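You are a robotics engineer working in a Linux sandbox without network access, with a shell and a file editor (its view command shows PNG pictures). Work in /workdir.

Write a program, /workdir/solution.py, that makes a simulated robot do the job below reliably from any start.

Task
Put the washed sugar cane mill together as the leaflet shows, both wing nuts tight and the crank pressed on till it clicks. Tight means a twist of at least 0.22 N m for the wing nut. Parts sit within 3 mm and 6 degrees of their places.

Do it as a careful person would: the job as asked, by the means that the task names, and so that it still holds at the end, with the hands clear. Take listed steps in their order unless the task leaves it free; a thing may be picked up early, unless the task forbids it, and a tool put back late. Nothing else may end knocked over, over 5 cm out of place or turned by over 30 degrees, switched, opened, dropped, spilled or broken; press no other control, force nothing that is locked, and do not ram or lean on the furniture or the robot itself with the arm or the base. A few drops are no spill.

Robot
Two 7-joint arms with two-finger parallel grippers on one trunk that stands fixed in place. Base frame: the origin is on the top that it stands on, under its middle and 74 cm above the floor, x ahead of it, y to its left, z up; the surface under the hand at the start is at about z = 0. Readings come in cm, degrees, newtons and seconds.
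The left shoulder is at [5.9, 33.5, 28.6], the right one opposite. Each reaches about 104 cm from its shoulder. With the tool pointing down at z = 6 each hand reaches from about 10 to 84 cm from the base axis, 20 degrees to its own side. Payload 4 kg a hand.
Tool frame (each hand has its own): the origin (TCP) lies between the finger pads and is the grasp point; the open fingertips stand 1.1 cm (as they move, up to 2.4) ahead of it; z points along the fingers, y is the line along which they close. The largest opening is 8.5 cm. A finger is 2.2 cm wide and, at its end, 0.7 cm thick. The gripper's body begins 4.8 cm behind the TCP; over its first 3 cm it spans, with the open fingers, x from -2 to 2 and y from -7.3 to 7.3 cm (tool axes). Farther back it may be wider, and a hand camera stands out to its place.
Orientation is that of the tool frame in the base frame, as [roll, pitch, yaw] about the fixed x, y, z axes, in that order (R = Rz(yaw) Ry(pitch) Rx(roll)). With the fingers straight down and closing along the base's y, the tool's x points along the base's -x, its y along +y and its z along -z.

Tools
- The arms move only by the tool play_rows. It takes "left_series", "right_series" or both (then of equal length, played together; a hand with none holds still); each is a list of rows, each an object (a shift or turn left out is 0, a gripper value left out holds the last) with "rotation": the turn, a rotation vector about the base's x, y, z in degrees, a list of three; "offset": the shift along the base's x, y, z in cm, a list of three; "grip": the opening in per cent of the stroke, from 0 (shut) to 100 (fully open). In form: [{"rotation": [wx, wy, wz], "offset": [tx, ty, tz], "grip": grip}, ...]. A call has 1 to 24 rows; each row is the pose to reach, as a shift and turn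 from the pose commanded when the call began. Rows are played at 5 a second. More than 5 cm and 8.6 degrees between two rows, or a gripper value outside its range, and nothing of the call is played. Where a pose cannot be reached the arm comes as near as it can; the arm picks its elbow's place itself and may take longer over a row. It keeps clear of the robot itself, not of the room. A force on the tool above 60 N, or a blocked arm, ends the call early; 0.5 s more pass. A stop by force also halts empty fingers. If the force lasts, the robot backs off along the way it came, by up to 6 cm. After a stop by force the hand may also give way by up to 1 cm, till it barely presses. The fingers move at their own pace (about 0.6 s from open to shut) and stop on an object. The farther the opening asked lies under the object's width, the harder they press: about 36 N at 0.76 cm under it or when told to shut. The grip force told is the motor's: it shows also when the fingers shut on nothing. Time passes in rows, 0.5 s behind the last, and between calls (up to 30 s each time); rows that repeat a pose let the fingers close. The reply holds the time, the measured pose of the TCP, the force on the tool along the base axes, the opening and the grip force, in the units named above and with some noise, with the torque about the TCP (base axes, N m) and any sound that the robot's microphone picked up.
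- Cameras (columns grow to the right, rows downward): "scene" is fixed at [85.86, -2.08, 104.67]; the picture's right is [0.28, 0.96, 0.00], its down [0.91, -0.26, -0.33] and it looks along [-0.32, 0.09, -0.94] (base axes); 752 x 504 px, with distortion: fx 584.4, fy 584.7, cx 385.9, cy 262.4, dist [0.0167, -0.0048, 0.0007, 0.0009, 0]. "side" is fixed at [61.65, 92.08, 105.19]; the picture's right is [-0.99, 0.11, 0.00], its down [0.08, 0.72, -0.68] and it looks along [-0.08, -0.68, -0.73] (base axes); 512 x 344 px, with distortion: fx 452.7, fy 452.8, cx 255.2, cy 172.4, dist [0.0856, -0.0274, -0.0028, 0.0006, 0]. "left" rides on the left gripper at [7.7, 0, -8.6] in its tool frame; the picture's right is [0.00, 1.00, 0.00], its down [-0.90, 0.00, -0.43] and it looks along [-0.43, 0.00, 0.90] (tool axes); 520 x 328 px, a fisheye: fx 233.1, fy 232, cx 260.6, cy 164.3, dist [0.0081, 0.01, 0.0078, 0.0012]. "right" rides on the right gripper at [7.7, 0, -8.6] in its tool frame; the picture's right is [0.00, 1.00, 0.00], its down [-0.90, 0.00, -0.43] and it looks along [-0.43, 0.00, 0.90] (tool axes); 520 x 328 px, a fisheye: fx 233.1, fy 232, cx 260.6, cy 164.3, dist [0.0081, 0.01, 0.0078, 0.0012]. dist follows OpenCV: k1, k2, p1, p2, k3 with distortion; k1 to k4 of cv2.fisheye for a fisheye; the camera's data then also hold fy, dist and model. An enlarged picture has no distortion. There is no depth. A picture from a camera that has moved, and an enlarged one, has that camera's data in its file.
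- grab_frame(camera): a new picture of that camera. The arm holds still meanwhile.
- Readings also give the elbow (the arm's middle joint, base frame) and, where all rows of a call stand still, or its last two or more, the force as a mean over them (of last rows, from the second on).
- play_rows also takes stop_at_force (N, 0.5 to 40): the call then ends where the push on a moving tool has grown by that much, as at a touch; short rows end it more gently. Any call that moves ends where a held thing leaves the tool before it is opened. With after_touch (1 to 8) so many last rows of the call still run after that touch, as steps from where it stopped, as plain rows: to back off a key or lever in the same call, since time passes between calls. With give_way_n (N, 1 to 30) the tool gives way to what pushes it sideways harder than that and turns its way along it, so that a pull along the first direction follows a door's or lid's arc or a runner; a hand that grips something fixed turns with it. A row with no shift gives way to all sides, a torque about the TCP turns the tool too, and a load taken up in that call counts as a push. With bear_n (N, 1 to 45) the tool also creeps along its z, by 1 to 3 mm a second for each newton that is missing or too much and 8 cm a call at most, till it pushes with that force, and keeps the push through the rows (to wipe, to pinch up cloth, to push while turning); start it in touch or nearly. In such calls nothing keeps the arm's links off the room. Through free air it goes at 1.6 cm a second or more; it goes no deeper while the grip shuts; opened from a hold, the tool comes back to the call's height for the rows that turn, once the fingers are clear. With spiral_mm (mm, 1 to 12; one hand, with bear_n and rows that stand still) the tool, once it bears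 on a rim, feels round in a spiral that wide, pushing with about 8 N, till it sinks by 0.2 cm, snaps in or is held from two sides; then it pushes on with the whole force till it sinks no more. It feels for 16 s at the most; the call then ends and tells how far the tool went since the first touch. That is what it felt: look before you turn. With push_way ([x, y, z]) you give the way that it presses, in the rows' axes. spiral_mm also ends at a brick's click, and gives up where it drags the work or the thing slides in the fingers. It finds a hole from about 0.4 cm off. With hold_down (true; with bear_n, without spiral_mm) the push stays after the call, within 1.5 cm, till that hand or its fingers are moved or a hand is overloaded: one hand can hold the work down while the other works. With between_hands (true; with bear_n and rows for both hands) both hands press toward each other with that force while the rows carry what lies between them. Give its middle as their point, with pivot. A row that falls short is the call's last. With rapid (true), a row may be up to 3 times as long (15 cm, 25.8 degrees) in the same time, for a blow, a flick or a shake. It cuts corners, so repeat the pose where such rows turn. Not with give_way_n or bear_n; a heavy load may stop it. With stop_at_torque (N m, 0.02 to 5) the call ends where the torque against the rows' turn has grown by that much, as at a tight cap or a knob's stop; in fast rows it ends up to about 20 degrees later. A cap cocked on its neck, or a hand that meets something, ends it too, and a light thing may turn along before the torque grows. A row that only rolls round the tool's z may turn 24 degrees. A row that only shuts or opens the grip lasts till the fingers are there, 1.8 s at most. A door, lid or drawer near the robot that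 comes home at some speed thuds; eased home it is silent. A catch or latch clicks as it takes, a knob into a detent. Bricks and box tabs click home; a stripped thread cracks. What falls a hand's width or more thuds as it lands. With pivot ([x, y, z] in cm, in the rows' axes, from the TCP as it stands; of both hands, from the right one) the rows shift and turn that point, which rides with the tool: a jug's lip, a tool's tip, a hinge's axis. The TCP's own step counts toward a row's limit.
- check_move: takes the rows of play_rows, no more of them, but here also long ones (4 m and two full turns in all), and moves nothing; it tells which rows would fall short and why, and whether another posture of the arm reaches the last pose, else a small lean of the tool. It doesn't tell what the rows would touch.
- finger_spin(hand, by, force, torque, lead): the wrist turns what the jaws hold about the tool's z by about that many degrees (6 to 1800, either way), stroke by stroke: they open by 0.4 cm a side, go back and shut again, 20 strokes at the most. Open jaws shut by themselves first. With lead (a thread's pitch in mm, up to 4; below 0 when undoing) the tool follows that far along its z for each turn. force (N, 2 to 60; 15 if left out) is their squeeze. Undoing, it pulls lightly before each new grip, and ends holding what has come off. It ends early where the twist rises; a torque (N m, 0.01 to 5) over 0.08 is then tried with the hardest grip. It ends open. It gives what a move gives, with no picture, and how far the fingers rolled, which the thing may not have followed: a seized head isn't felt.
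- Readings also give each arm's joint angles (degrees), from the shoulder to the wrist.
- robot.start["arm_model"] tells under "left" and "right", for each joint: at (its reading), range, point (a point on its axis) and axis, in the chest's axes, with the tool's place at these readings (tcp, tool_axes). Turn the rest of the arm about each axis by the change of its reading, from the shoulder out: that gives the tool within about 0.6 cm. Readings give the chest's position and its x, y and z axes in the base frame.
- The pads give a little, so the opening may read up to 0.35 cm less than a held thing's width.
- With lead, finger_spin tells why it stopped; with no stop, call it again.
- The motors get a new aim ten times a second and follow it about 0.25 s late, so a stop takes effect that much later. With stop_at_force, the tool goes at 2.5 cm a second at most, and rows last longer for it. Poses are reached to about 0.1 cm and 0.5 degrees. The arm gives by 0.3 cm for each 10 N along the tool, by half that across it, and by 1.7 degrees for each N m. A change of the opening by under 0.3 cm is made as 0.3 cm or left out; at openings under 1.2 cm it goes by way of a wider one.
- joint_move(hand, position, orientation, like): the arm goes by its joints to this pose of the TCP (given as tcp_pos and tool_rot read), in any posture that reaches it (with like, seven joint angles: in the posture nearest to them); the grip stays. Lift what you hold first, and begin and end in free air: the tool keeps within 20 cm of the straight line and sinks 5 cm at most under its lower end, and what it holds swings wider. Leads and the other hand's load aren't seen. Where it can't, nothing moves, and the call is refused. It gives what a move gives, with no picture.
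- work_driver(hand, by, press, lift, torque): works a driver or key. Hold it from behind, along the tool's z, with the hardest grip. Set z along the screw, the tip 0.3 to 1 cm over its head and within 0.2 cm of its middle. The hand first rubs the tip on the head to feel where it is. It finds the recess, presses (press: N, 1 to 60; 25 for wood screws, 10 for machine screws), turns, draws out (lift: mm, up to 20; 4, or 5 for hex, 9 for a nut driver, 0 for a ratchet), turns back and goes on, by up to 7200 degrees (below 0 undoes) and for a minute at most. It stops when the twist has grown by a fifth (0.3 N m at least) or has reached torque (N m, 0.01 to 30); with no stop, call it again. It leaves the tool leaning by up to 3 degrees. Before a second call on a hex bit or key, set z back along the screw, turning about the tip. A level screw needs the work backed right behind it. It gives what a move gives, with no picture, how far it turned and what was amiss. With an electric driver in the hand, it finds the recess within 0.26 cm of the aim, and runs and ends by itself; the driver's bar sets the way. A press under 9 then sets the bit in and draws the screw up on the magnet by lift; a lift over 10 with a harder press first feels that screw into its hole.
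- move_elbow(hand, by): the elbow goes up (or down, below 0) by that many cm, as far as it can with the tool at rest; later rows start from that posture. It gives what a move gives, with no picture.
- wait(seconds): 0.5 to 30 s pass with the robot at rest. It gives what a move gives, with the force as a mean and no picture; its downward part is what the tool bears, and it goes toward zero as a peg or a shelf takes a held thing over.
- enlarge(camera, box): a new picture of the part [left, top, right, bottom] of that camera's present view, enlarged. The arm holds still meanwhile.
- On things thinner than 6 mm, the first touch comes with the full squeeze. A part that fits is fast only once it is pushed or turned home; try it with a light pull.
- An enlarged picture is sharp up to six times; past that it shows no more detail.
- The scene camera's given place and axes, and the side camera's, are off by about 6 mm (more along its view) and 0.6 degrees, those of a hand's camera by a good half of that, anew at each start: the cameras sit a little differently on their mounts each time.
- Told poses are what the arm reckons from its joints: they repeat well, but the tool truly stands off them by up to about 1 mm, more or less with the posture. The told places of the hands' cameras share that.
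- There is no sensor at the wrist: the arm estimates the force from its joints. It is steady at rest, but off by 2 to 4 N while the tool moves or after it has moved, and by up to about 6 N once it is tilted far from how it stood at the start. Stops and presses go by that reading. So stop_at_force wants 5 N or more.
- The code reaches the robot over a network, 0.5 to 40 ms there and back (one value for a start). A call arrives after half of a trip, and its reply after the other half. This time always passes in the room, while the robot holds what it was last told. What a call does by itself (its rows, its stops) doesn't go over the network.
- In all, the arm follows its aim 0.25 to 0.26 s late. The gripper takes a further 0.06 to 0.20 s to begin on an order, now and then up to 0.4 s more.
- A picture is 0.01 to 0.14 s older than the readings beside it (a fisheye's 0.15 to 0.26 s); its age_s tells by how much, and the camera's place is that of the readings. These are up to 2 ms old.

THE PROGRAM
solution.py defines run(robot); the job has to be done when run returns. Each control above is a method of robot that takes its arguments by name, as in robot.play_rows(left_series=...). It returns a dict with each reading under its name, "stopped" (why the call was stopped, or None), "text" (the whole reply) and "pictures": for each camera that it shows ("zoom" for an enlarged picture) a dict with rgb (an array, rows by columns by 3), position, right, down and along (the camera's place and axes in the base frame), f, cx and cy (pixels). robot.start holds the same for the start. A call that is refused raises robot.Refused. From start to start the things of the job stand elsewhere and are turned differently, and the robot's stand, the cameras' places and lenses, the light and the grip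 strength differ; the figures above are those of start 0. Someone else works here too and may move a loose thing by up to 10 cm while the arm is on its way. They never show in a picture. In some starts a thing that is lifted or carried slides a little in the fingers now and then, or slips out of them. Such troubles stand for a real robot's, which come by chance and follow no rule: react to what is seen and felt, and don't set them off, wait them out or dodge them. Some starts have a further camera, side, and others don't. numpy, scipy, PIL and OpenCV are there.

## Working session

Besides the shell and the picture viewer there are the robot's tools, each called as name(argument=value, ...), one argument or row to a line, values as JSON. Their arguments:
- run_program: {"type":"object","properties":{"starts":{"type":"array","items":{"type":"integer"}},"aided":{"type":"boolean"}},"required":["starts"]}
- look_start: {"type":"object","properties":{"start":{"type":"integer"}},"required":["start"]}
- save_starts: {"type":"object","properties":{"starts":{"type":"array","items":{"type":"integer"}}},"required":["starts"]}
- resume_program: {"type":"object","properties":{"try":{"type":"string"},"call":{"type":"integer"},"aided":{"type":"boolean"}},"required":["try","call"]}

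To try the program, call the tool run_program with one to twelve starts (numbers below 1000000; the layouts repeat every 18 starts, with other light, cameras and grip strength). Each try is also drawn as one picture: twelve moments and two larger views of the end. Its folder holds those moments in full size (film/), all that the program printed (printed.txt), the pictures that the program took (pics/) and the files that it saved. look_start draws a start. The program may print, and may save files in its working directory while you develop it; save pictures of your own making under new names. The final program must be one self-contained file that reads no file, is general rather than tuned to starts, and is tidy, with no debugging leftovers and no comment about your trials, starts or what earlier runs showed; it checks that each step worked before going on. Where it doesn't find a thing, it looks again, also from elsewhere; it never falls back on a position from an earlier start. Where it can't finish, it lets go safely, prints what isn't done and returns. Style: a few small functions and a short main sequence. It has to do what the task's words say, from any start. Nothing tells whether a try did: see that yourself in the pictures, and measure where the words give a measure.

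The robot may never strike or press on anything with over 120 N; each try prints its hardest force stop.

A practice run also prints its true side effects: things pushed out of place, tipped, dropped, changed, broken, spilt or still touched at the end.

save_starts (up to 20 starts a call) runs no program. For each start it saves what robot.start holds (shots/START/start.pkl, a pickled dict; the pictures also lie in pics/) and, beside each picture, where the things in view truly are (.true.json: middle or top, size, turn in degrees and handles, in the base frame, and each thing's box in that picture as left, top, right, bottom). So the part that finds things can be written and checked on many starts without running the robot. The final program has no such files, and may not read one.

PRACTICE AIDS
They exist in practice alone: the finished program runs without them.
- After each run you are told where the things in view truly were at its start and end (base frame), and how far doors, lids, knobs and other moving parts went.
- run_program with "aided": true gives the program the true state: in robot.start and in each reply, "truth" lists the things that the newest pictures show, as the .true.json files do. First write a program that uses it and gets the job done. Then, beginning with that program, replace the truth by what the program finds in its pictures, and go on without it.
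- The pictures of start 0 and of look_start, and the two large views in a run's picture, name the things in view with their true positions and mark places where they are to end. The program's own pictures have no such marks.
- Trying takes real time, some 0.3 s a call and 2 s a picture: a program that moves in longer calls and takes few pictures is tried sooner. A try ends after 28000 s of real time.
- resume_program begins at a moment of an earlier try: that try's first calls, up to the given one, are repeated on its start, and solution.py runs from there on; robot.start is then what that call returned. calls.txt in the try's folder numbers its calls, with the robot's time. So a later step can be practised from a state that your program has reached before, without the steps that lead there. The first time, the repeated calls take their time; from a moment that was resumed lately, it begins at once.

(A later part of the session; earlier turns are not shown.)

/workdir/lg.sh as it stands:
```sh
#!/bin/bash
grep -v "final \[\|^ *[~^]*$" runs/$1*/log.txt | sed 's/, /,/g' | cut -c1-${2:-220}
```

```bash
cd /workdir; for s in 39 40 41 42 43 44 45 46 47; do echo "== $s"; ./lg.sh 030_start$s 190 | grep "PRINT\|SLIDE\|REFUSED\|Error\|left the tool\|since the first\|blocked\|bear \|heard"; done
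```

```text
== 39
[72 261s] PRINT g: the juice pan has moved
[101 302s] SLIDE juice pan [-0.02,-0.05,0.2] down in tool [-0.2,-0.0,1.0] at [48.0,3.0,27.0] 164.0 1 go
[138 340s] SLIDE sieve [0.05,0.05,0.38] down in tool [0.0,0.0,1.0] at [47.0,-1.0,22.0] 164.0 0 go
[148 364s]     play_rows the right tool went since the first touch: [-0.01,0.22,-0.03]
[178 396s] SLIDE lower roller [0.13,0.05,0.27] down in tool [0.2,-0.0,1.0] at [46.0,-8.0,16.0] 167.0 84 line_up
[187 421s]     play_rows the left tool went since the first touch: [0.08,-0.03,-0.18]
[249 483s] SLIDE bearing block [0.08,-0.02,0.21] down in tool [-0.0,-0.0,1.0] at [50.0,-10.0,18.0] 164.0 0 line_up
[316 556s] SLIDE top plate [0.01,-0.12,0.65] down in tool [-0.0,0.0,1.0] at [45.0,-8.0,20.0] 164.0 0 go
[637 1026s] PRINT g: the right arm was stopped on its way
[652 1053s] PRINT g: the right arm was stopped on its way
[667 1083s] PRINT g: the right arm was stopped on its way
[682 1110s] PRINT g: the right arm was stopped on its way
[697 1136s] PRINT g: the right arm was stopped on its way
[697 1136s] PRINT Trouble('g failed 5 times')
== 40
[80 219s] SLIDE juice pan [0.09,0.09,0.3] down in tool [0.0,-0.0,1.0] at [43.0,-40.0,7.0] 90.0 2 take
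[359 540s]     play_rows the left tool went since the first touch: [0.02,-0.21,-0.81] stopped in row 3 (left hand): it sank and bears again,or is held from two sides; the commanded pose is n
[517 784s] PRINT g: the wing nut has moved
[556 828s]     play_rows the right tool went since the first touch: [0.07,0.27,-0.81] stopped in row 3 (right hand): it sank and bears again,or is held from two sides; the commanded pose is 
[713 1057s] SLIDE crank [0.62,0.0,1.63] down in tool [0.5,0.0,0.9] at [55.0,51.0,6.0] -120.0 33 take
[714 1060s] SLIDE crank [1.41,-0.07,1.42] down in tool [-0.6,-0.4,0.7] at [52.0,12.0,24.0] -83.0 126 go
[720 1072s] SLIDE crank [1.19,-0.01,-2.14] down in tool [-0.0,-0.0,1.0] at [46.0,4.0,12.0] -82.0 135 line_up
[722 1074s] PRINT g: the frame is not where it was
[724 1077s] SLIDE crank [-0.4,0.01,-0.03] down in tool [-0.0,-0.0,1.0] at [46.0,4.0,15.0] -82.0 131 free_hands
[726 1081s] REFUSED play_rows row 10 steps farther than a row can; nothing moved
[726 1081s] PRINT g: row 10 steps farther than a row can; nothing moved
[729 1084s] REFUSED play_rows row 8 steps farther than a row can; nothing moved
[729 1084s] PRINT g: row 8 steps farther than a row can; nothing moved
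[732 1088s] REFUSED play_rows row 8 steps farther than a row can; nothing moved
[732 1088s] PRINT g: row 8 steps farther than a row can; nothing moved
[736 1091s] REFUSED play_rows row 8 steps farther than a row can; nothing moved
[736 1091s] PRINT g: row 8 steps farther than a row can; nothing moved
[736 1091s] PRINT Trouble('g failed 5 times')
== 41
[37 44s] PRINT g: the frame is not where it seemed to be
[74 93s] PRINT g: the frame is not where it seemed to be
[74 93s] PRINT Trouble('g failed 2 times')
== 42
[79 274s] SLIDE juice pan [-0.06,-0.03,0.2] down in tool [-0.0,-0.0,1.0] at [70.0,-32.0,7.0] -41.0 1 take
[221 424s] SLIDE bearing block [-0.21,0.0,-0.01] down in tool [-0.0,-0.0,1.0] at [46.0,-11.0,21.0] 127.0 3 go
[487 766s] PRINT g: the wing nut has moved
[648 987s] PRINT g: the right arm was stopped on its way
[663 1011s] PRINT g: the right arm was stopped on its way
[678 1034s] PRINT g: the right arm was stopped on its way
[693 1059s] PRINT g: the right arm was stopped on its way
[708 1081s] PRINT g: the right arm was stopped on its way
[708 1081s] PRINT Trouble('g failed 5 times')
== 43
[83 314s] SLIDE juice pan [-0.04,0.0,0.22] down in tool [-0.0,-0.0,1.0] at [59.0,-7.0,20.0] 73.0 1 go
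[196 429s]     play_rows the right tool went since the first touch: [-0.2,-0.07,-1.19] stopped in row 3 (right hand): it sank and bears again,or is held from two sides; the commanded pose is
[263 504s]     play_rows the left tool went since the first touch: [-0.04,0.08,-0.5] stopped in row 3 (left hand): it sank and bears again,or is held from two sides; the commanded pose is no
[318 556s] PRINT g: something is in the way of the hand at the wing nut
[333 568s] PRINT g: something is in the way of the hand at the wing nut
[348 580s] PRINT g: something is in the way of the hand at the wing nut
[363 593s] PRINT g: something is in the way of the hand at the wing nut
[378 607s] PRINT g: something is in the way of the hand at the wing nut
[378 607s] PRINT Trouble('g failed 5 times')
== 44
[188 361s] PRINT g: the bearing block is not between the fingers
[254 432s] SLIDE bearing block [-0.04,-0.12,0.32] down in tool [0.0,-0.0,1.0] at [44.0,4.0,21.0] -84.0 1 go
[366 559s]     play_rows the left tool went since the first touch: [0.02,-0.16,-0.8] stopped in row 3 (left hand): it sank and bears again,or is held from two sides; the commanded pose is no
[500 784s]     play_rows stopped in row 9 (left hand): the held thing left the tool; the commanded pose is now the measured one
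[500 784s] PRINT g: the wing nut has left the fingers
[676 1033s]     play_rows stopped in row 13 (left hand): the held thing left the tool; the commanded pose is now the measured one
[676 1033s] PRINT g: the crank has left the fingers
[725 1084s] SLIDE crank [-0.17,-0.07,0.24] down in tool [-0.6,-0.3,0.7] at [54.0,44.0,8.0] 67.0 20 go
[772 1150s]     play_rows heard: snap
[772 1150s] bear 30 went 0.27 [7.17,3.67,10.45,0.0,-1.1,0.4] F [-9.9,28.1,2.9] T [0.16,0.25,-0.27] w 2.56 roll -22.0 elbow 4.3 1208.7
[773 1154s] bear 1 went -0.02 [7.17,3.72,10.49,-0.1,-0.1,0.0] F [-0.6,3.1,-2.7] T [0.03,0.14,0.15] w 2.56 roll -21.0 elbow 4.5 1211.3
== 45
[80 260s] SLIDE juice pan [0.1,0.01,0.25] down in tool [0.0,0.0,1.0] at [50.0,2.0,20.0] 140.0 1 go
[356 569s]     play_rows the right tool went since the first touch: [-0.04,0.43,-0.82] stopped in row 3 (right hand): it sank and bears again,or is held from two sides; the commanded pose is
[499 782s] PRINT g: the frame is not where it was
[679 1042s] SLIDE crank [-0.18,0.08,0.3] down in tool [-0.1,-0.1,1.0] at [63.0,-3.0,10.0] -72.0 67 go
[704 1070s] SLIDE crank [0.02,-0.09,0.24] down in tool [-0.8,-0.0,0.6] at [33.0,2.0,27.0] -32.0 94 go
[726 1121s]     play_rows the right tool went since the first touch: [1.21,-0.93,-0.47] stopped in row 3 (right hand): it sank and bears again,or is held from two sides; the commanded pose i
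[726 1121s] SLIDE crank [0.06,0.01,0.21] down in tool [-0.7,-0.0,0.7] at [35.0,-0.0,12.0] 36.0 90 press_on
[727 1126s]     play_rows heard: snap
[727 1126s] bear 30 went 0.20 [7.29,3.69,9.99,0.2,-2.2,0.3] F [-25.5,15.0,-1.9] T [0.16,0.29,-0.38] w 2.55 roll 142.0 elbow 4.3 1200.0
[728 1130s] bear 1 went -0.02 [7.26,3.7,10.04,0.2,-0.6,-0.2] F [-3.3,-0.3,-3.9] T [0.3,-0.03,0.07] w 2.55 roll 143.0 elbow 4.5 1202.5
== 46
[80 293s] SLIDE juice pan [0.09,-0.02,0.2] down in tool [-0.2,-0.0,1.0] at [54.0,1.0,22.0] 125.0 1 go
[371 628s] PRINT g: the wing nut is not between the fingers
[389 648s] PRINT g: the wing nut has moved
[407 665s] PRINT g: the wing nut has moved
[425 682s] PRINT g: the wing nut has moved
[443 699s] PRINT g: the wing nut has moved
[443 699s] PRINT Trouble('g failed 5 times')
== 47
[77 271s]     play_rows stopped in row 4 (right hand): the held thing left the tool; the commanded pose is now the measured one
[77 271s] PRINT g: the juice pan has left the fingers
[98 294s] SLIDE juice pan [0.02,-0.12,0.2] down in tool [0.0,0.0,1.0] at [51.0,3.0,22.0] 125.0 2 go
[172 370s] SLIDE lower roller [0.37,-0.0,0.26] down in tool [0.0,0.2,1.0] at [41.0,-4.0,20.0] 35.0 90 go
[308 514s] SLIDE top plate [-0.06,0.07,0.43] down in tool [0.0,-0.0,1.0] at [42.0,-4.0,20.0] -55.0 1 go
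[347 553s]     play_rows stopped in row 4 (right hand): the held thing left the tool; the commanded pose is now the measured one
[347 553s] PRINT g: the wing nut has left the fingers
[551 823s]     play_rows heard: thud stopped in row 3 (left hand): FORCE
[551 823s] PRINT g: the wing nut has left the fingers
[582 848s] SLIDE wing nut [0.02,0.02,0.24] down in tool [0.0,-0.0,1.0] at [40.0,1.0,21.0] 135.0 1 go
[727 1073s] SLIDE crank [-0.02,0.05,0.26] down in tool [0.8,-0.1,0.6] at [51.0,-49.0,9.0] 177.0 12 go
[749 1090s] SLIDE crank [0.54,-0.03,1.68] down in tool [0.5,0.0,0.9] at [56.0,-48.0,6.0] -175.0 33 take
[750 1094s] SLIDE crank [2.0,-0.02,1.76] down in tool [0.3,-0.8,0.6] at [75.0,-27.0,44.0] -48.0 78 go
[755 1100s] SLIDE crank [-0.2,-0.08,-0.08] down in tool [-0.8,0.0,0.6] at [34.0,7.0,27.0] -54.0 147 press_on
[757 1106s] SLIDE crank [0.99,0.09,-2.08] down in tool [0.1,-0.0,1.0] at [35.0,6.0,12.0] -58.0 125 line_up
[759 1108s] PRINT g: the frame is not where it was
[763 1118s] SLIDE crank [-1.64,0.02,-0.23] down in tool [-0.1,-0.6,0.8] at [71.0,-18.0,35.0] -12.0 115 go
[764 1122s] PRINT g: the right arm was stopped on its way
[767 1124s] REFUSED play_rows row 9 steps farther than a row can; nothing moved
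[767 1124s] PRINT g: row 9 steps farther than a row can; nothing moved
[770 1127s] REFUSED play_rows row 9 steps farther than a row can; nothing moved
[770 1127s] PRINT g: row 9 steps farther than a row can; nothing moved
[774 1131s] REFUSED play_rows row 10 steps farther than a row can; nothing moved
[774 1131s] PRINT g: row 10 steps farther than a row can; nothing moved
[774 1131s] PRINT Trouble('g failed 5 times')
```

```bash
cd /workdir && ./lg.sh 030_start41 200 | head -20; ls runs/030_start41/*.jpg; ./lg.sh 030_start39 230 | awk '/^\[62[0-9] /{f=1} /^\[653 /{f=0} f'; ./lg.sh 030_start42 230 | awk '/^\[63[0-9] /{f=1} /^\[650 /{f=0} f'
```

```text
[15 21s] sightings frame [(2.39,0.66),(2.39,0.66),(1.58,0.31),(1.34,0.26),(0.87,0.16),(0.7,0.13)] err [-1.86,-1.01,-0.15] yaw 99.3/99.0 tilt 0.0/0 (call 15)
[15 21s] merit frame 2.39
[19 27s] leaflet err [-0.06,-0.63,-0.16] yaw 78.4/79.0 tilt 0.0/0 (call 19)
[21 29s]     move_elbow right hand out of reach,approached as far as the arm can: row 1
[34 37s]     move_elbow right hand out of reach,approached as far as the arm can: row 1
[37 44s] PRINT g: the frame is not where it seemed to be
[52 63s] sightings frame [(2.39,0.66),(2.38,0.66),(1.71,0.36),(1.34,0.26),(0.87,0.16),(0.7,0.13)] err [-1.86,-1.02,-0.15] yaw 99.3/99.0 tilt 0.0/0 (call 52)
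[52 63s] merit frame 2.39
[56 72s] leaflet err [0.0,-0.65,-0.16] yaw 78.4/79.0 tilt 0.0/0 (call 56)
[58 75s]     move_elbow right hand out of reach,approached as far as the arm can: row 1
[71 84s]     move_elbow right hand out of reach,approached as far as the arm can: row 1
[74 93s] PRINT g: the frame is not where it seemed to be
Traceback (most recent call last):
  File "solution.py",line 1765,in run
    try: dev_main(bench)
  File "solution.py",line 1751,in dev_main
    for thing in attempt(bench,2,survey):
  File "solution.py",line 1548,in attempt
    raise Trouble(f'{step.__name__} failed {tries} times')
<run_path>.Trouble: g failed 2 times
runs/030_start41/d0074_001_crash.jpg
[621 1003s] tight True [-5.08,5.66,13.89,0.3,0.7,-175.4] F [0.2,-1.6,1.3] T [0.23,0.08,0.57] w 0.44 roll 38.0 elbow 1.0 1015.5
[621 1003s] let go at [-5.08,5.66,13.89,0.3,0.7,-175.4] z 13.91 force [0.2,-1.6,1.3]
[623 1004s] CHECKPOINT tight
[632 1010s] sightings crank [(3.13,0.9),(3.12,0.89),(3.11,0.89),(1.15,0.25),(0.94,0.24),(0.76,0.24)] err [-0.02,-0.02,0.0] yaw 149.4/-121.0 tilt 89.9/90 (call 632)
[632 1018s] plan crank right grip 22 final False pick [82.0,62.0,63.0,-31.0,71.0,127.0] put [38.0,68.0,71.0,59.0,78.0,29.0] [33.71,27.33,1.0]
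[637 1026s]     play_rows right hand out of reach,approached as far as the arm can: row 6 (row 6: the arm would meet the other arm; short by 2.6 cm and 1.0 degrees)
[637 1026s] PRINT g: the right arm was stopped on its way
[647 1035s] sightings crank [(3.1,0.89),(1.4,0.27),(1.2,0.36),(1.16,0.24),(0.9,0.24),(0.64,0.21)] err [-0.05,0.01,0.0] yaw 149.5/-121.0 tilt 90.1/90 (call 647)
[647 1044s] plan crank right grip 22 final False pick [82.0,62.0,63.0,-30.0,71.0,127.0] put [38.0,68.0,71.0,59.0,78.0,29.0] [33.71,27.33,1.0]
[652 1053s]     play_rows right hand out of reach,approached as far as the arm can: row 6 (row 6: the arm would meet the other arm; short by 2.6 cm and 1.0 degrees)
[652 1053s] PRINT g: the right arm was stopped on its way
[662 1060s] sightings crank [(3.14,0.89),(3.13,0.89),(1.39,0.23),(1.15,0.25),(0.94,0.24),(0.74,0.23)] err [-0.02,-0.01,-0.0] yaw 149.4/-121.0 tilt 89.9/90 (call 662)
[662 1074s] plan crank right grip 22 final False pick [82.0,62.0,63.0,-31.0,71.0,127.0] put [38.0,68.0,71.0,59.0,78.0,29.0] [33.71,27.33,1.0]
[667 1083s]     play_rows right hand out of reach,approached as far as the arm can: row 6 (row 6: the arm would meet the other arm; short by 2.8 cm and 1.0 degrees)
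[667 1083s] PRINT g: the right arm was stopped on its way
[677 1093s] sightings crank [(3.08,0.9),(3.07,0.9),(1.22,0.37),(1.15,0.24),(0.88,0.23),(0.73,0.23)] err [-0.04,-0.0,0.01] yaw 149.4/-121.0 tilt 90.0/90 (call 677)
[677 1101s] plan crank right grip 22 final False pick [82.0,62.0,63.0,-30.0,71.0,127.0] put [38.0,68.0,71.0,59.0,78.0,29.0] [33.71,27.33,1.0]
[682 1110s]     play_rows right hand out of reach,approached as far as the arm can: row 6 (row 6: the arm would meet the other arm; short by 2.8 cm and 1.0 degrees)
[682 1110s] PRINT g: the right arm was stopped on its way
[692 1119s] sightings crank [(3.14,0.89),(3.12,0.89),(3.11,0.89),(1.16,0.25),(0.92,0.24),(0.62,0.19)] err [-0.02,-0.02,0.0] yaw 149.4/-121.0 tilt 90.0/90 (call 692)
[692 1127s] plan crank right grip 22 final False pick [82.0,62.0,63.0,-30.0,71.0,127.0] put [38.0,68.0,71.0,59.0,78.0,29.0] [33.71,27.33,1.0]
[697 1136s]     play_rows right hand out of reach,approached as far as the arm can: row 6 (row 6: the arm would meet the other arm; short by 2.6 cm and 1.0 degrees)
[697 1136s] PRINT g: the right arm was stopped on its way
Traceback (most recent call last):
  File "solution.py",line 1765,in run
    try: dev_main(bench)
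  File "solution.py",line 1755,in dev_main
    if thing.seat is None: attempt(bench,5,fit_part,thing)
  File "solution.py",line 1548,in attempt
    raise Trouble(f'{step.__name__} failed {tries} times')
<run_path>.Trouble: g failed 5 times
[697 1136s] PRINT Trouble('g failed 5 times')
[697 1136s] [0.16]
[697 1136s] CHECKPOINT end
[697 1136s] cpu 167.360838066
[631 965s]     play_rows stopped in row 15 (right hand): the torque grew by the amount asked; the commanded pose is now the measured one
[631 965s] stopped [-5.15,5.69,13.83,0.3,-0.4,-118.2] F [-0.2,0.0,0.8] T [0.2,0.41,-0.32] w 0.41 roll 20.0 elbow 0.2 1019.0
[632 966s] tight True [-5.16,5.68,13.83,0.2,-0.3,-120.2] F [1.4,-0.9,0.8] T [0.2,0.16,0.36] w 0.44 roll 22.0 elbow 0.1 1020.1
[632 966s] let go at [-5.16,5.68,13.83,0.2,-0.3,-120.2] z 13.83 force [1.4,-0.9,0.8]
[634 968s] CHECKPOINT tight
[643 974s] sightings crank [(3.19,0.93),(3.18,0.93),(3.18,0.93),(1.24,0.3),(0.9,0.21),(0.62,0.28)] err [-0.03,0.02,-0.01] yaw 130.8/-139.0 tilt 89.9/90 (call 643)
[643 979s] plan crank right grip 20 final False pick [82.0,74.0,45.0,-33.0,95.0,139.0] put [-35.0,65.0,64.0,24.0,91.0,13.0] [56.33,-42.29,0.2]
[648 987s]     play_rows right hand out of reach,approached as far as the arm can: row 4 (row 4: the arm would meet the other arm; short by 3.5 cm and 3.0 degrees)
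[648 987s] PRINT g: the right arm was stopped on its way
[658 997s] sightings crank [(3.16,0.93),(3.16,0.93),(1.21,0.28),(0.84,0.27),(0.83,0.24),(0.79,0.17)] err [-0.02,0.02,-0.02] yaw 130.8/-139.0 tilt 89.8/90 (call 658)
[658 1004s] plan crank right grip 20 final False pick [82.0,74.0,45.0,-33.0,94.0,139.0] put [-35.0,65.0,64.0,24.0,91.0,13.0] [56.33,-42.29,0.2]
[663 1011s]     play_rows right hand out of reach,approached as far as the arm can: row 4 (row 4: the arm would meet the other arm; short by 3.5 cm and 3.0 degrees)
[663 1011s] PRINT g: the right arm was stopped on its way
[673 1022s] sightings crank [(3.18,0.93),(3.17,0.93),(1.49,0.29),(1.24,0.3),(0.82,0.27),(0.66,0.28)] err [-0.04,-0.0,-0.01] yaw 130.9/-139.0 tilt 90.0/90 (call 673)
[673 1027s] plan crank right grip 20 final False pick [82.0,74.0,45.0,-33.0,94.0,139.0] put [-35.0,65.0,64.0,24.0,91.0,13.0] [56.33,-42.29,0.2]
[678 1034s]     play_rows right hand out of reach,approached as far as the arm can: row 4 (row 4: the arm would meet the other arm; short by 3.5 cm and 3.0 degrees)
[678 1034s] PRINT g: the right arm was stopped on its way
[688 1043s] sightings crank [(3.21,0.93),(3.2,0.93),(1.28,0.3),(0.87,0.26),(0.86,0.26),(0.85,0.27)] err [-0.04,0.0,-0.01] yaw 130.8/-139.0 tilt 89.9/90 (call 688)
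[688 1053s] plan crank right grip 20 final False pick [82.0,74.0,45.0,-33.0,95.0,139.0] put [-35.0,65.0,64.0,24.0,91.0,13.0] [56.33,-42.29,0.2]
[693 1059s]     play_rows right hand out of reach,approached as far as the arm can: row 4 (row 4: the arm would meet the other arm; short by 3.5 cm and 3.0 degrees)
[693 1059s] PRINT g: the right arm was stopped on its way
[703 1067s] sightings crank [(3.19,0.93),(3.19,0.93),(1.25,0.31),(0.99,0.28),(0.8,0.27),(0.7,0.17)] err [-0.04,-0.02,-0.01] yaw 130.8/-139.0 tilt 89.9/90 (call 703)
[703 1073s] plan crank right grip 20 final False pick [82.0,74.0,45.0,-33.0,94.0,139.0] put [-35.0,65.0,64.0,24.0,91.0,13.0] [56.33,-42.29,0.2]
[708 1081s]     play_rows right hand out of reach,approached as far as the arm can: row 4 (row 4: the arm would meet the other arm; short by 3.5 cm and 3.0 degrees)
[708 1081s] PRINT g: the right arm was stopped on its way
Traceback (most recent call last):
  File "solution.py",line 1765,in run
    try: dev_main(bench)
  File "solution.py",line 1755,in dev_main
    if thing.seat is None: attempt(bench,5,fit_part,thing)
  File "solution.py",line 1548,in attempt
    raise Trouble(f'{step.__name__} failed {tries} times')
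<run_path>.Trouble: g failed 5 times
[708 1081s] PRINT Trouble('g failed 5 times')
[708 1081s] [0.28]
[708 1081s] CHECKPOINT end
[708 1081s] cpu 148.980527255
```

View /workdir/runs/030_start41/d0074_001_crash.jpg

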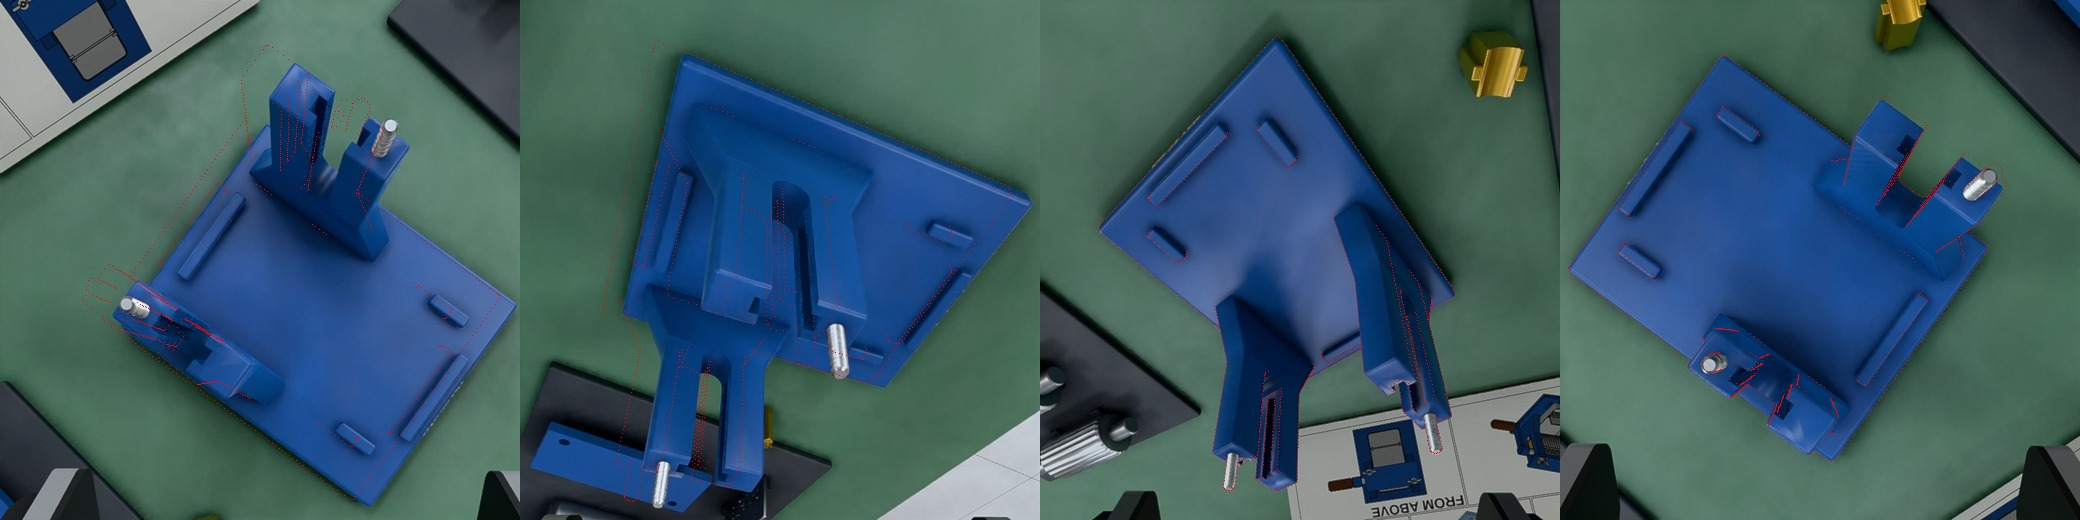

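View /workdir/runs/030_start42/film.png

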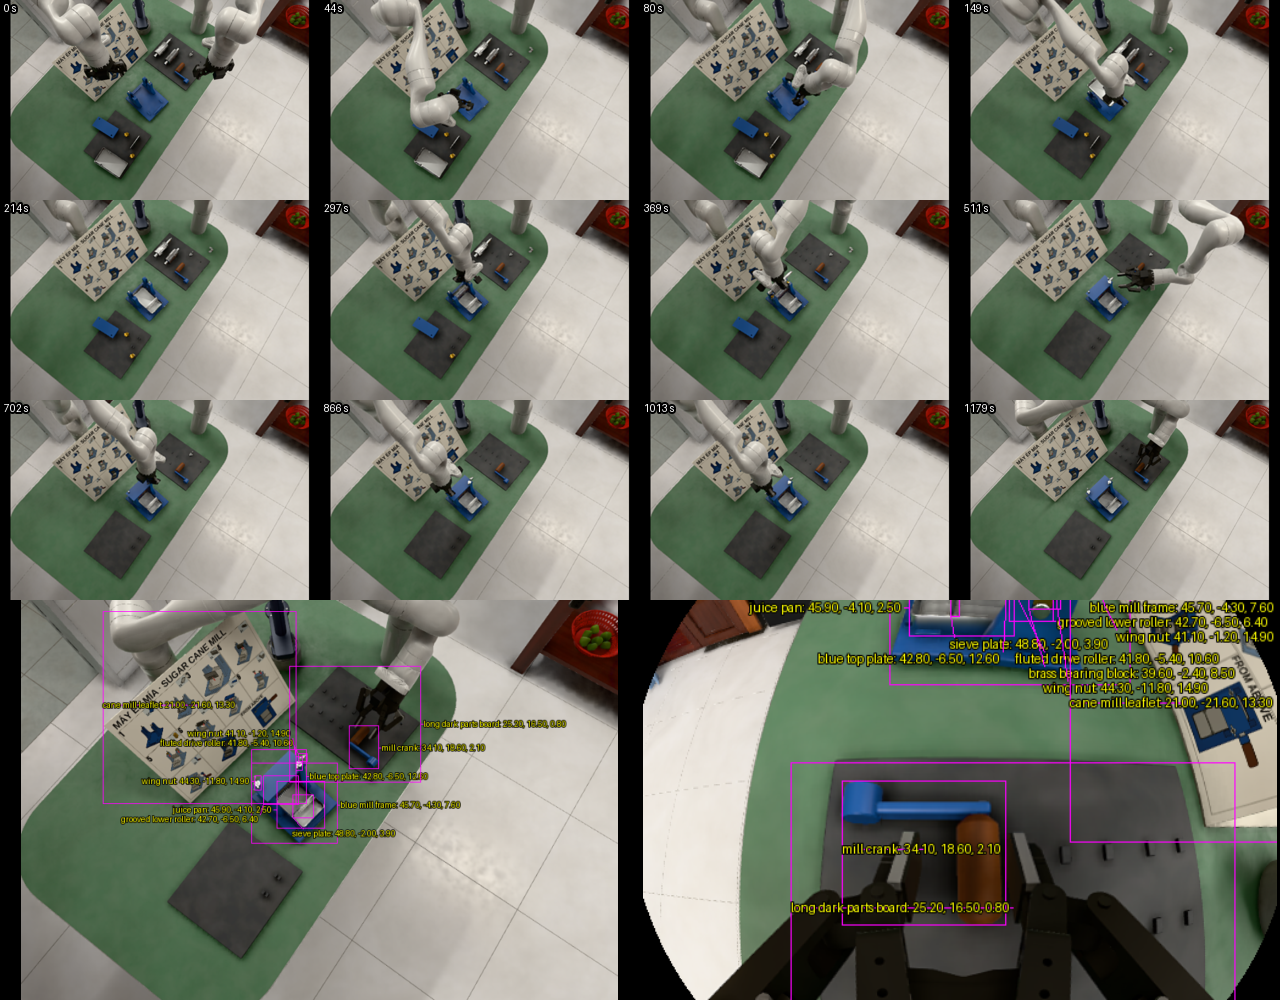

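```bash
cd /workdir && ./lg.sh 030_start43 230 | awk '/CHECKPOINT plate/{f=1} /^\[334 /{f=0} f' | grep -v move_elbow; ./lg.sh 030_start46 230 | awk '/CHECKPOINT plate/{f=1} /^\[408 /{f=0} f'| grep -v move_elbow
```

```text
[301 539s] CHECKPOINT plate
[310 547s] sightings wing nut [(2.32,0.79),(2.23,0.74),(1.5,0.45),(1.46,0.43),(1.25,0.34),(0.6,0.17)] err [0.01,0.03,-0.01] yaw 83.8/84.0 tilt 90.8/90 (call 310)
[310 549s] plan wing nut left grip 2 final True pick [-3.0,51.0,82.0,0.0,48.0,3.0] put [-1.0,69.0,81.0,-76.0,98.0,152.0] [51.08,0.87,14.43]
[315 553s]    grasp ['wing nut'] moved [0.0,0.0,0.04,-0.1,-0.5,-0.4] share 0.73 fig 70 err [0.01,0.03,0.03] yaw 83.5/84.0 tilt 90.4/90 (call 315)
[317 555s]     play_rows stopped in row 2 (left hand): FORCE
[318 556s] PRINT g: something is in the way of the hand at the wing nut
[325 560s] sightings wing nut [(2.19,0.78),(2.06,0.73),(1.36,0.48),(1.32,0.44),(1.22,0.39),(0.56,0.18)] err [-0.0,0.05,-0.01] yaw 83.7/84.0 tilt 90.8/90 (call 325)
[325 562s] plan wing nut left grip 2 final True pick [-3.0,51.0,82.0,0.0,48.0,3.0] put [-1.0,69.0,81.0,-76.0,98.0,152.0] [51.08,0.87,14.43]
[330 566s]    grasp ['wing nut'] moved [0.0,-0.0,0.0,-0.7,-0.5,-0.3] share 0.75 fig 72 err [0.0,0.04,-0.0] yaw 83.6/84.0 tilt 90.4/90 (call 330)
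[332 567s]     play_rows stopped in row 2 (left hand): FORCE
[333 568s] PRINT g: something is in the way of the hand at the wing nut
[340 572s] sightings wing nut [(2.41,0.79),(2.35,0.75),(1.7,0.47),(1.57,0.43),(1.48,0.38),(1.45,0.37)] err [-0.01,0.0,-0.0] yaw 84.0/84.0 tilt 90.7/90 (call 340)
[340 574s] plan wing nut left grip 2 final True pick [-3.0,51.0,82.0,0.0,48.0,3.0] put [-1.0,69.0,81.0,-76.0,98.0,152.0] [51.08,0.87,14.43]
[345 578s]    grasp ['wing nut'] moved [0.01,-0.01,0.02,-1.5,-0.5,-0.0] share 0.68 fig 74 err [-0.0,-0.01,0.01] yaw 84.2/84.0 tilt 90.2/90 (call 345)
[347 579s]     play_rows stopped in row 2 (left hand): FORCE
[348 580s] PRINT g: something is in the way of the hand at the wing nut
[355 584s] sightings wing nut [(2.26,0.8),(2.13,0.73),(1.39,0.44),(1.36,0.43),(1.25,0.39),(1.1,0.36)] err [0.0,-0.02,-0.01] yaw 84.1/84.0 tilt 90.8/90 (call 355)
[355 586s] plan wing nut left grip 2 final True pick [-3.0,51.0,82.0,0.0,48.0,3.0] put [-1.0,69.0,81.0,-76.0,98.0,152.0] [51.08,0.87,14.43]
[360 591s]    grasp ['wing nut'] moved [0.01,-0.02,0.06,-1.4,-0.5,-0.1] share 0.69 fig 76 err [0.01,-0.04,0.04] yaw 84.2/84.0 tilt 90.4/90 (call 360)
[362 593s]     play_rows stopped in row 2 (left hand): FORCE
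[363 593s] PRINT g: something is in the way of the hand at the wing nut
[370 598s] sightings wing nut [(2.34,0.79),(2.24,0.75),(1.57,0.48),(1.49,0.44),(1.28,0.35),(1.27,0.36)] err [-0.02,0.0,-0.01] yaw 84.1/84.0 tilt 90.7/90 (call 370)
[370 599s] plan wing nut left grip 2 final True pick [-3.0,51.0,82.0,0.0,48.0,3.0] put [-1.0,69.0,81.0,-76.0,98.0,152.0] [51.08,0.87,14.43]
[375 604s]    grasp ['wing nut'] moved [-0.0,0.0,-0.04,-0.6,-0.3,-0.3] share 0.78 fig 78 err [-0.02,0.0,-0.05] yaw 83.9/84.0 tilt 90.4/90 (call 375)
[377 606s]     play_rows stopped in row 2 (left hand): FORCE
[378 607s] PRINT g: something is in the way of the hand at the wing nut
Traceback (most recent call last):
  File "solution.py",line 1765,in run
    try: dev_main(bench)
  File "solution.py",line 1755,in dev_main
    if thing.seat is None: attempt(bench,5,fit_part,thing)
  File "solution.py",line 1548,in attempt
    raise Trouble(f'{step.__name__} failed {tries} times')
<run_path>.Trouble: g failed 5 times
[378 607s] PRINT Trouble('g failed 5 times')
[378 607s] [0.81,0.78]
[378 607s] CHECKPOINT end
[378 607s] cpu 133.235218509
[348 606s] CHECKPOINT plate
[358 614s] sightings wing nut [(2.43,0.81),(2.41,0.82),(1.11,0.27),(1.0,0.27),(0.97,0.27),(0.9,0.24)] err [-0.35,0.39,0.02] yaw 178.2/179.0 tilt 89.8/90 (call 296)
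[358 616s] plan wing nut right grip 2 final True pick [69.0,58.0,64.0,0.0,58.0,-19.0] put [78.0,68.0,88.0,-69.0,99.0,158.0] [43.24,-0.75,14.42]
[366 625s]    grasp ['wing nut'] moved [-0.01,-0.3,0.29,-10.3,-0.4,-3.2] share 0.26 fig 78 err [-0.15,0.26,0.3] yaw 174.7/179.0 tilt 89.1/90 (call 366)
[369 627s]    shut to 1.88 [1.2,-0.4,4.2]
[371 628s] PRINT g: the wing nut is not between the fingers
[381 638s] sightings wing nut [(2.48,0.86),(2.15,0.69),(1.13,0.3),(1.0,0.28),(0.94,0.21),(0.86,0.25)] err [-0.52,0.28,0.02] yaw -152.2/-151.0 tilt 89.9/90 (call 381)
[381 640s] plan wing nut right grip 3 final True pick [70.0,58.0,64.0,0.0,58.0,132.0] put [-14.0,65.0,103.0,71.0,94.0,12.0] [46.2,-11.44,14.42]
[389 648s]    grasp ['wing nut'] moved [-0.0,-0.0,0.01,-0.0,-0.2,-0.0] share 0.07 fig 80 err [-0.52,0.29,0.03] yaw -152.3/-151.0 tilt 89.7/90 (call 389)
[389 648s] PRINT g: the wing nut has moved
[399 656s] sightings wing nut [(2.73,0.87),(2.71,0.86),(1.22,0.27),(1.06,0.28),(1.0,0.22),(0.79,0.23)] err [-0.56,0.26,0.05] yaw -152.2/-151.0 tilt 89.6/90 (call 399)
[399 657s] plan wing nut right grip 3 final True pick [69.0,58.0,64.0,0.0,58.0,131.0] put [-14.0,65.0,103.0,71.0,94.0,12.0] [46.2,-11.44,14.42]
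[407 665s]    grasp ['wing nut'] moved [-0.41,-0.37,-0.08,-14.3,0.5,0.6] share 0.13 fig 82 err [-0.04,0.07,-0.03] yaw -151.4/-151.0 tilt 90.2/90 (call 407)
[407 665s] PRINT g: the wing nut has moved
[417 673s] sightings wing nut [(2.62,0.86),(2.58,0.84),(1.08,0.24),(1.06,0.28),(0.97,0.27),(0.91,0.23)] err [-0.53,0.28,0.02] yaw -152.2/-151.0 tilt 89.9/90 (call 417)
[417 674s] plan wing nut right grip 3 final True pick [70.0,58.0,64.0,0.0,58.0,132.0] put [-14.0,65.0,103.0,71.0,94.0,12.0] [46.2,-11.44,14.42]
[425 682s]    grasp ['wing nut'] moved [0.01,0.01,-0.05,0.1,-0.0,0.0] share 0.03 fig 84 err [-0.54,0.28,-0.02] yaw -152.2/-151.0 tilt 89.9/90 (call 425)
[425 682s] PRINT g: the wing nut has moved
[435 691s] sightings wing nut [(2.75,0.87),(1.22,0.27),(1.06,0.22),(1.04,0.23),(0.95,0.21),(0.84,0.22)] err [-0.59,0.26,0.05] yaw -152.3/-151.0 tilt 89.6/90 (call 435)
[435 692s] plan wing nut right grip 3 final True pick [69.0,58.0,64.0,0.0,57.0,131.0] put [-14.0,65.0,103.0,71.0,94.0,12.0] [46.2,-11.44,14.42]
[443 699s]    grasp ['wing nut'] moved [-0.41,-0.39,-0.1,-14.2,0.3,0.6] share 0.14 fig 86 err [-0.05,0.08,-0.04] yaw -151.6/-151.0 tilt 89.9/90 (call 443)
[443 699s] PRINT g: the wing nut has moved
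Traceback (most recent call last):
  File "solution.py",line 1765,in run
    try: dev_main(bench)
  File "solution.py",line 1755,in dev_main
    if thing.seat is None: attempt(bench,5,fit_part,thing)
  File "solution.py",line 1548,in attempt
    raise Trouble(f'{step.__name__} failed {tries} times')
<run_path>.Trouble: g failed 5 times
[443 699s] PRINT Trouble('g failed 5 times')
[443 699s] [0.89,0.02]
[443 699s] CHECKPOINT end
[443 699s] cpu 161.922177834
```

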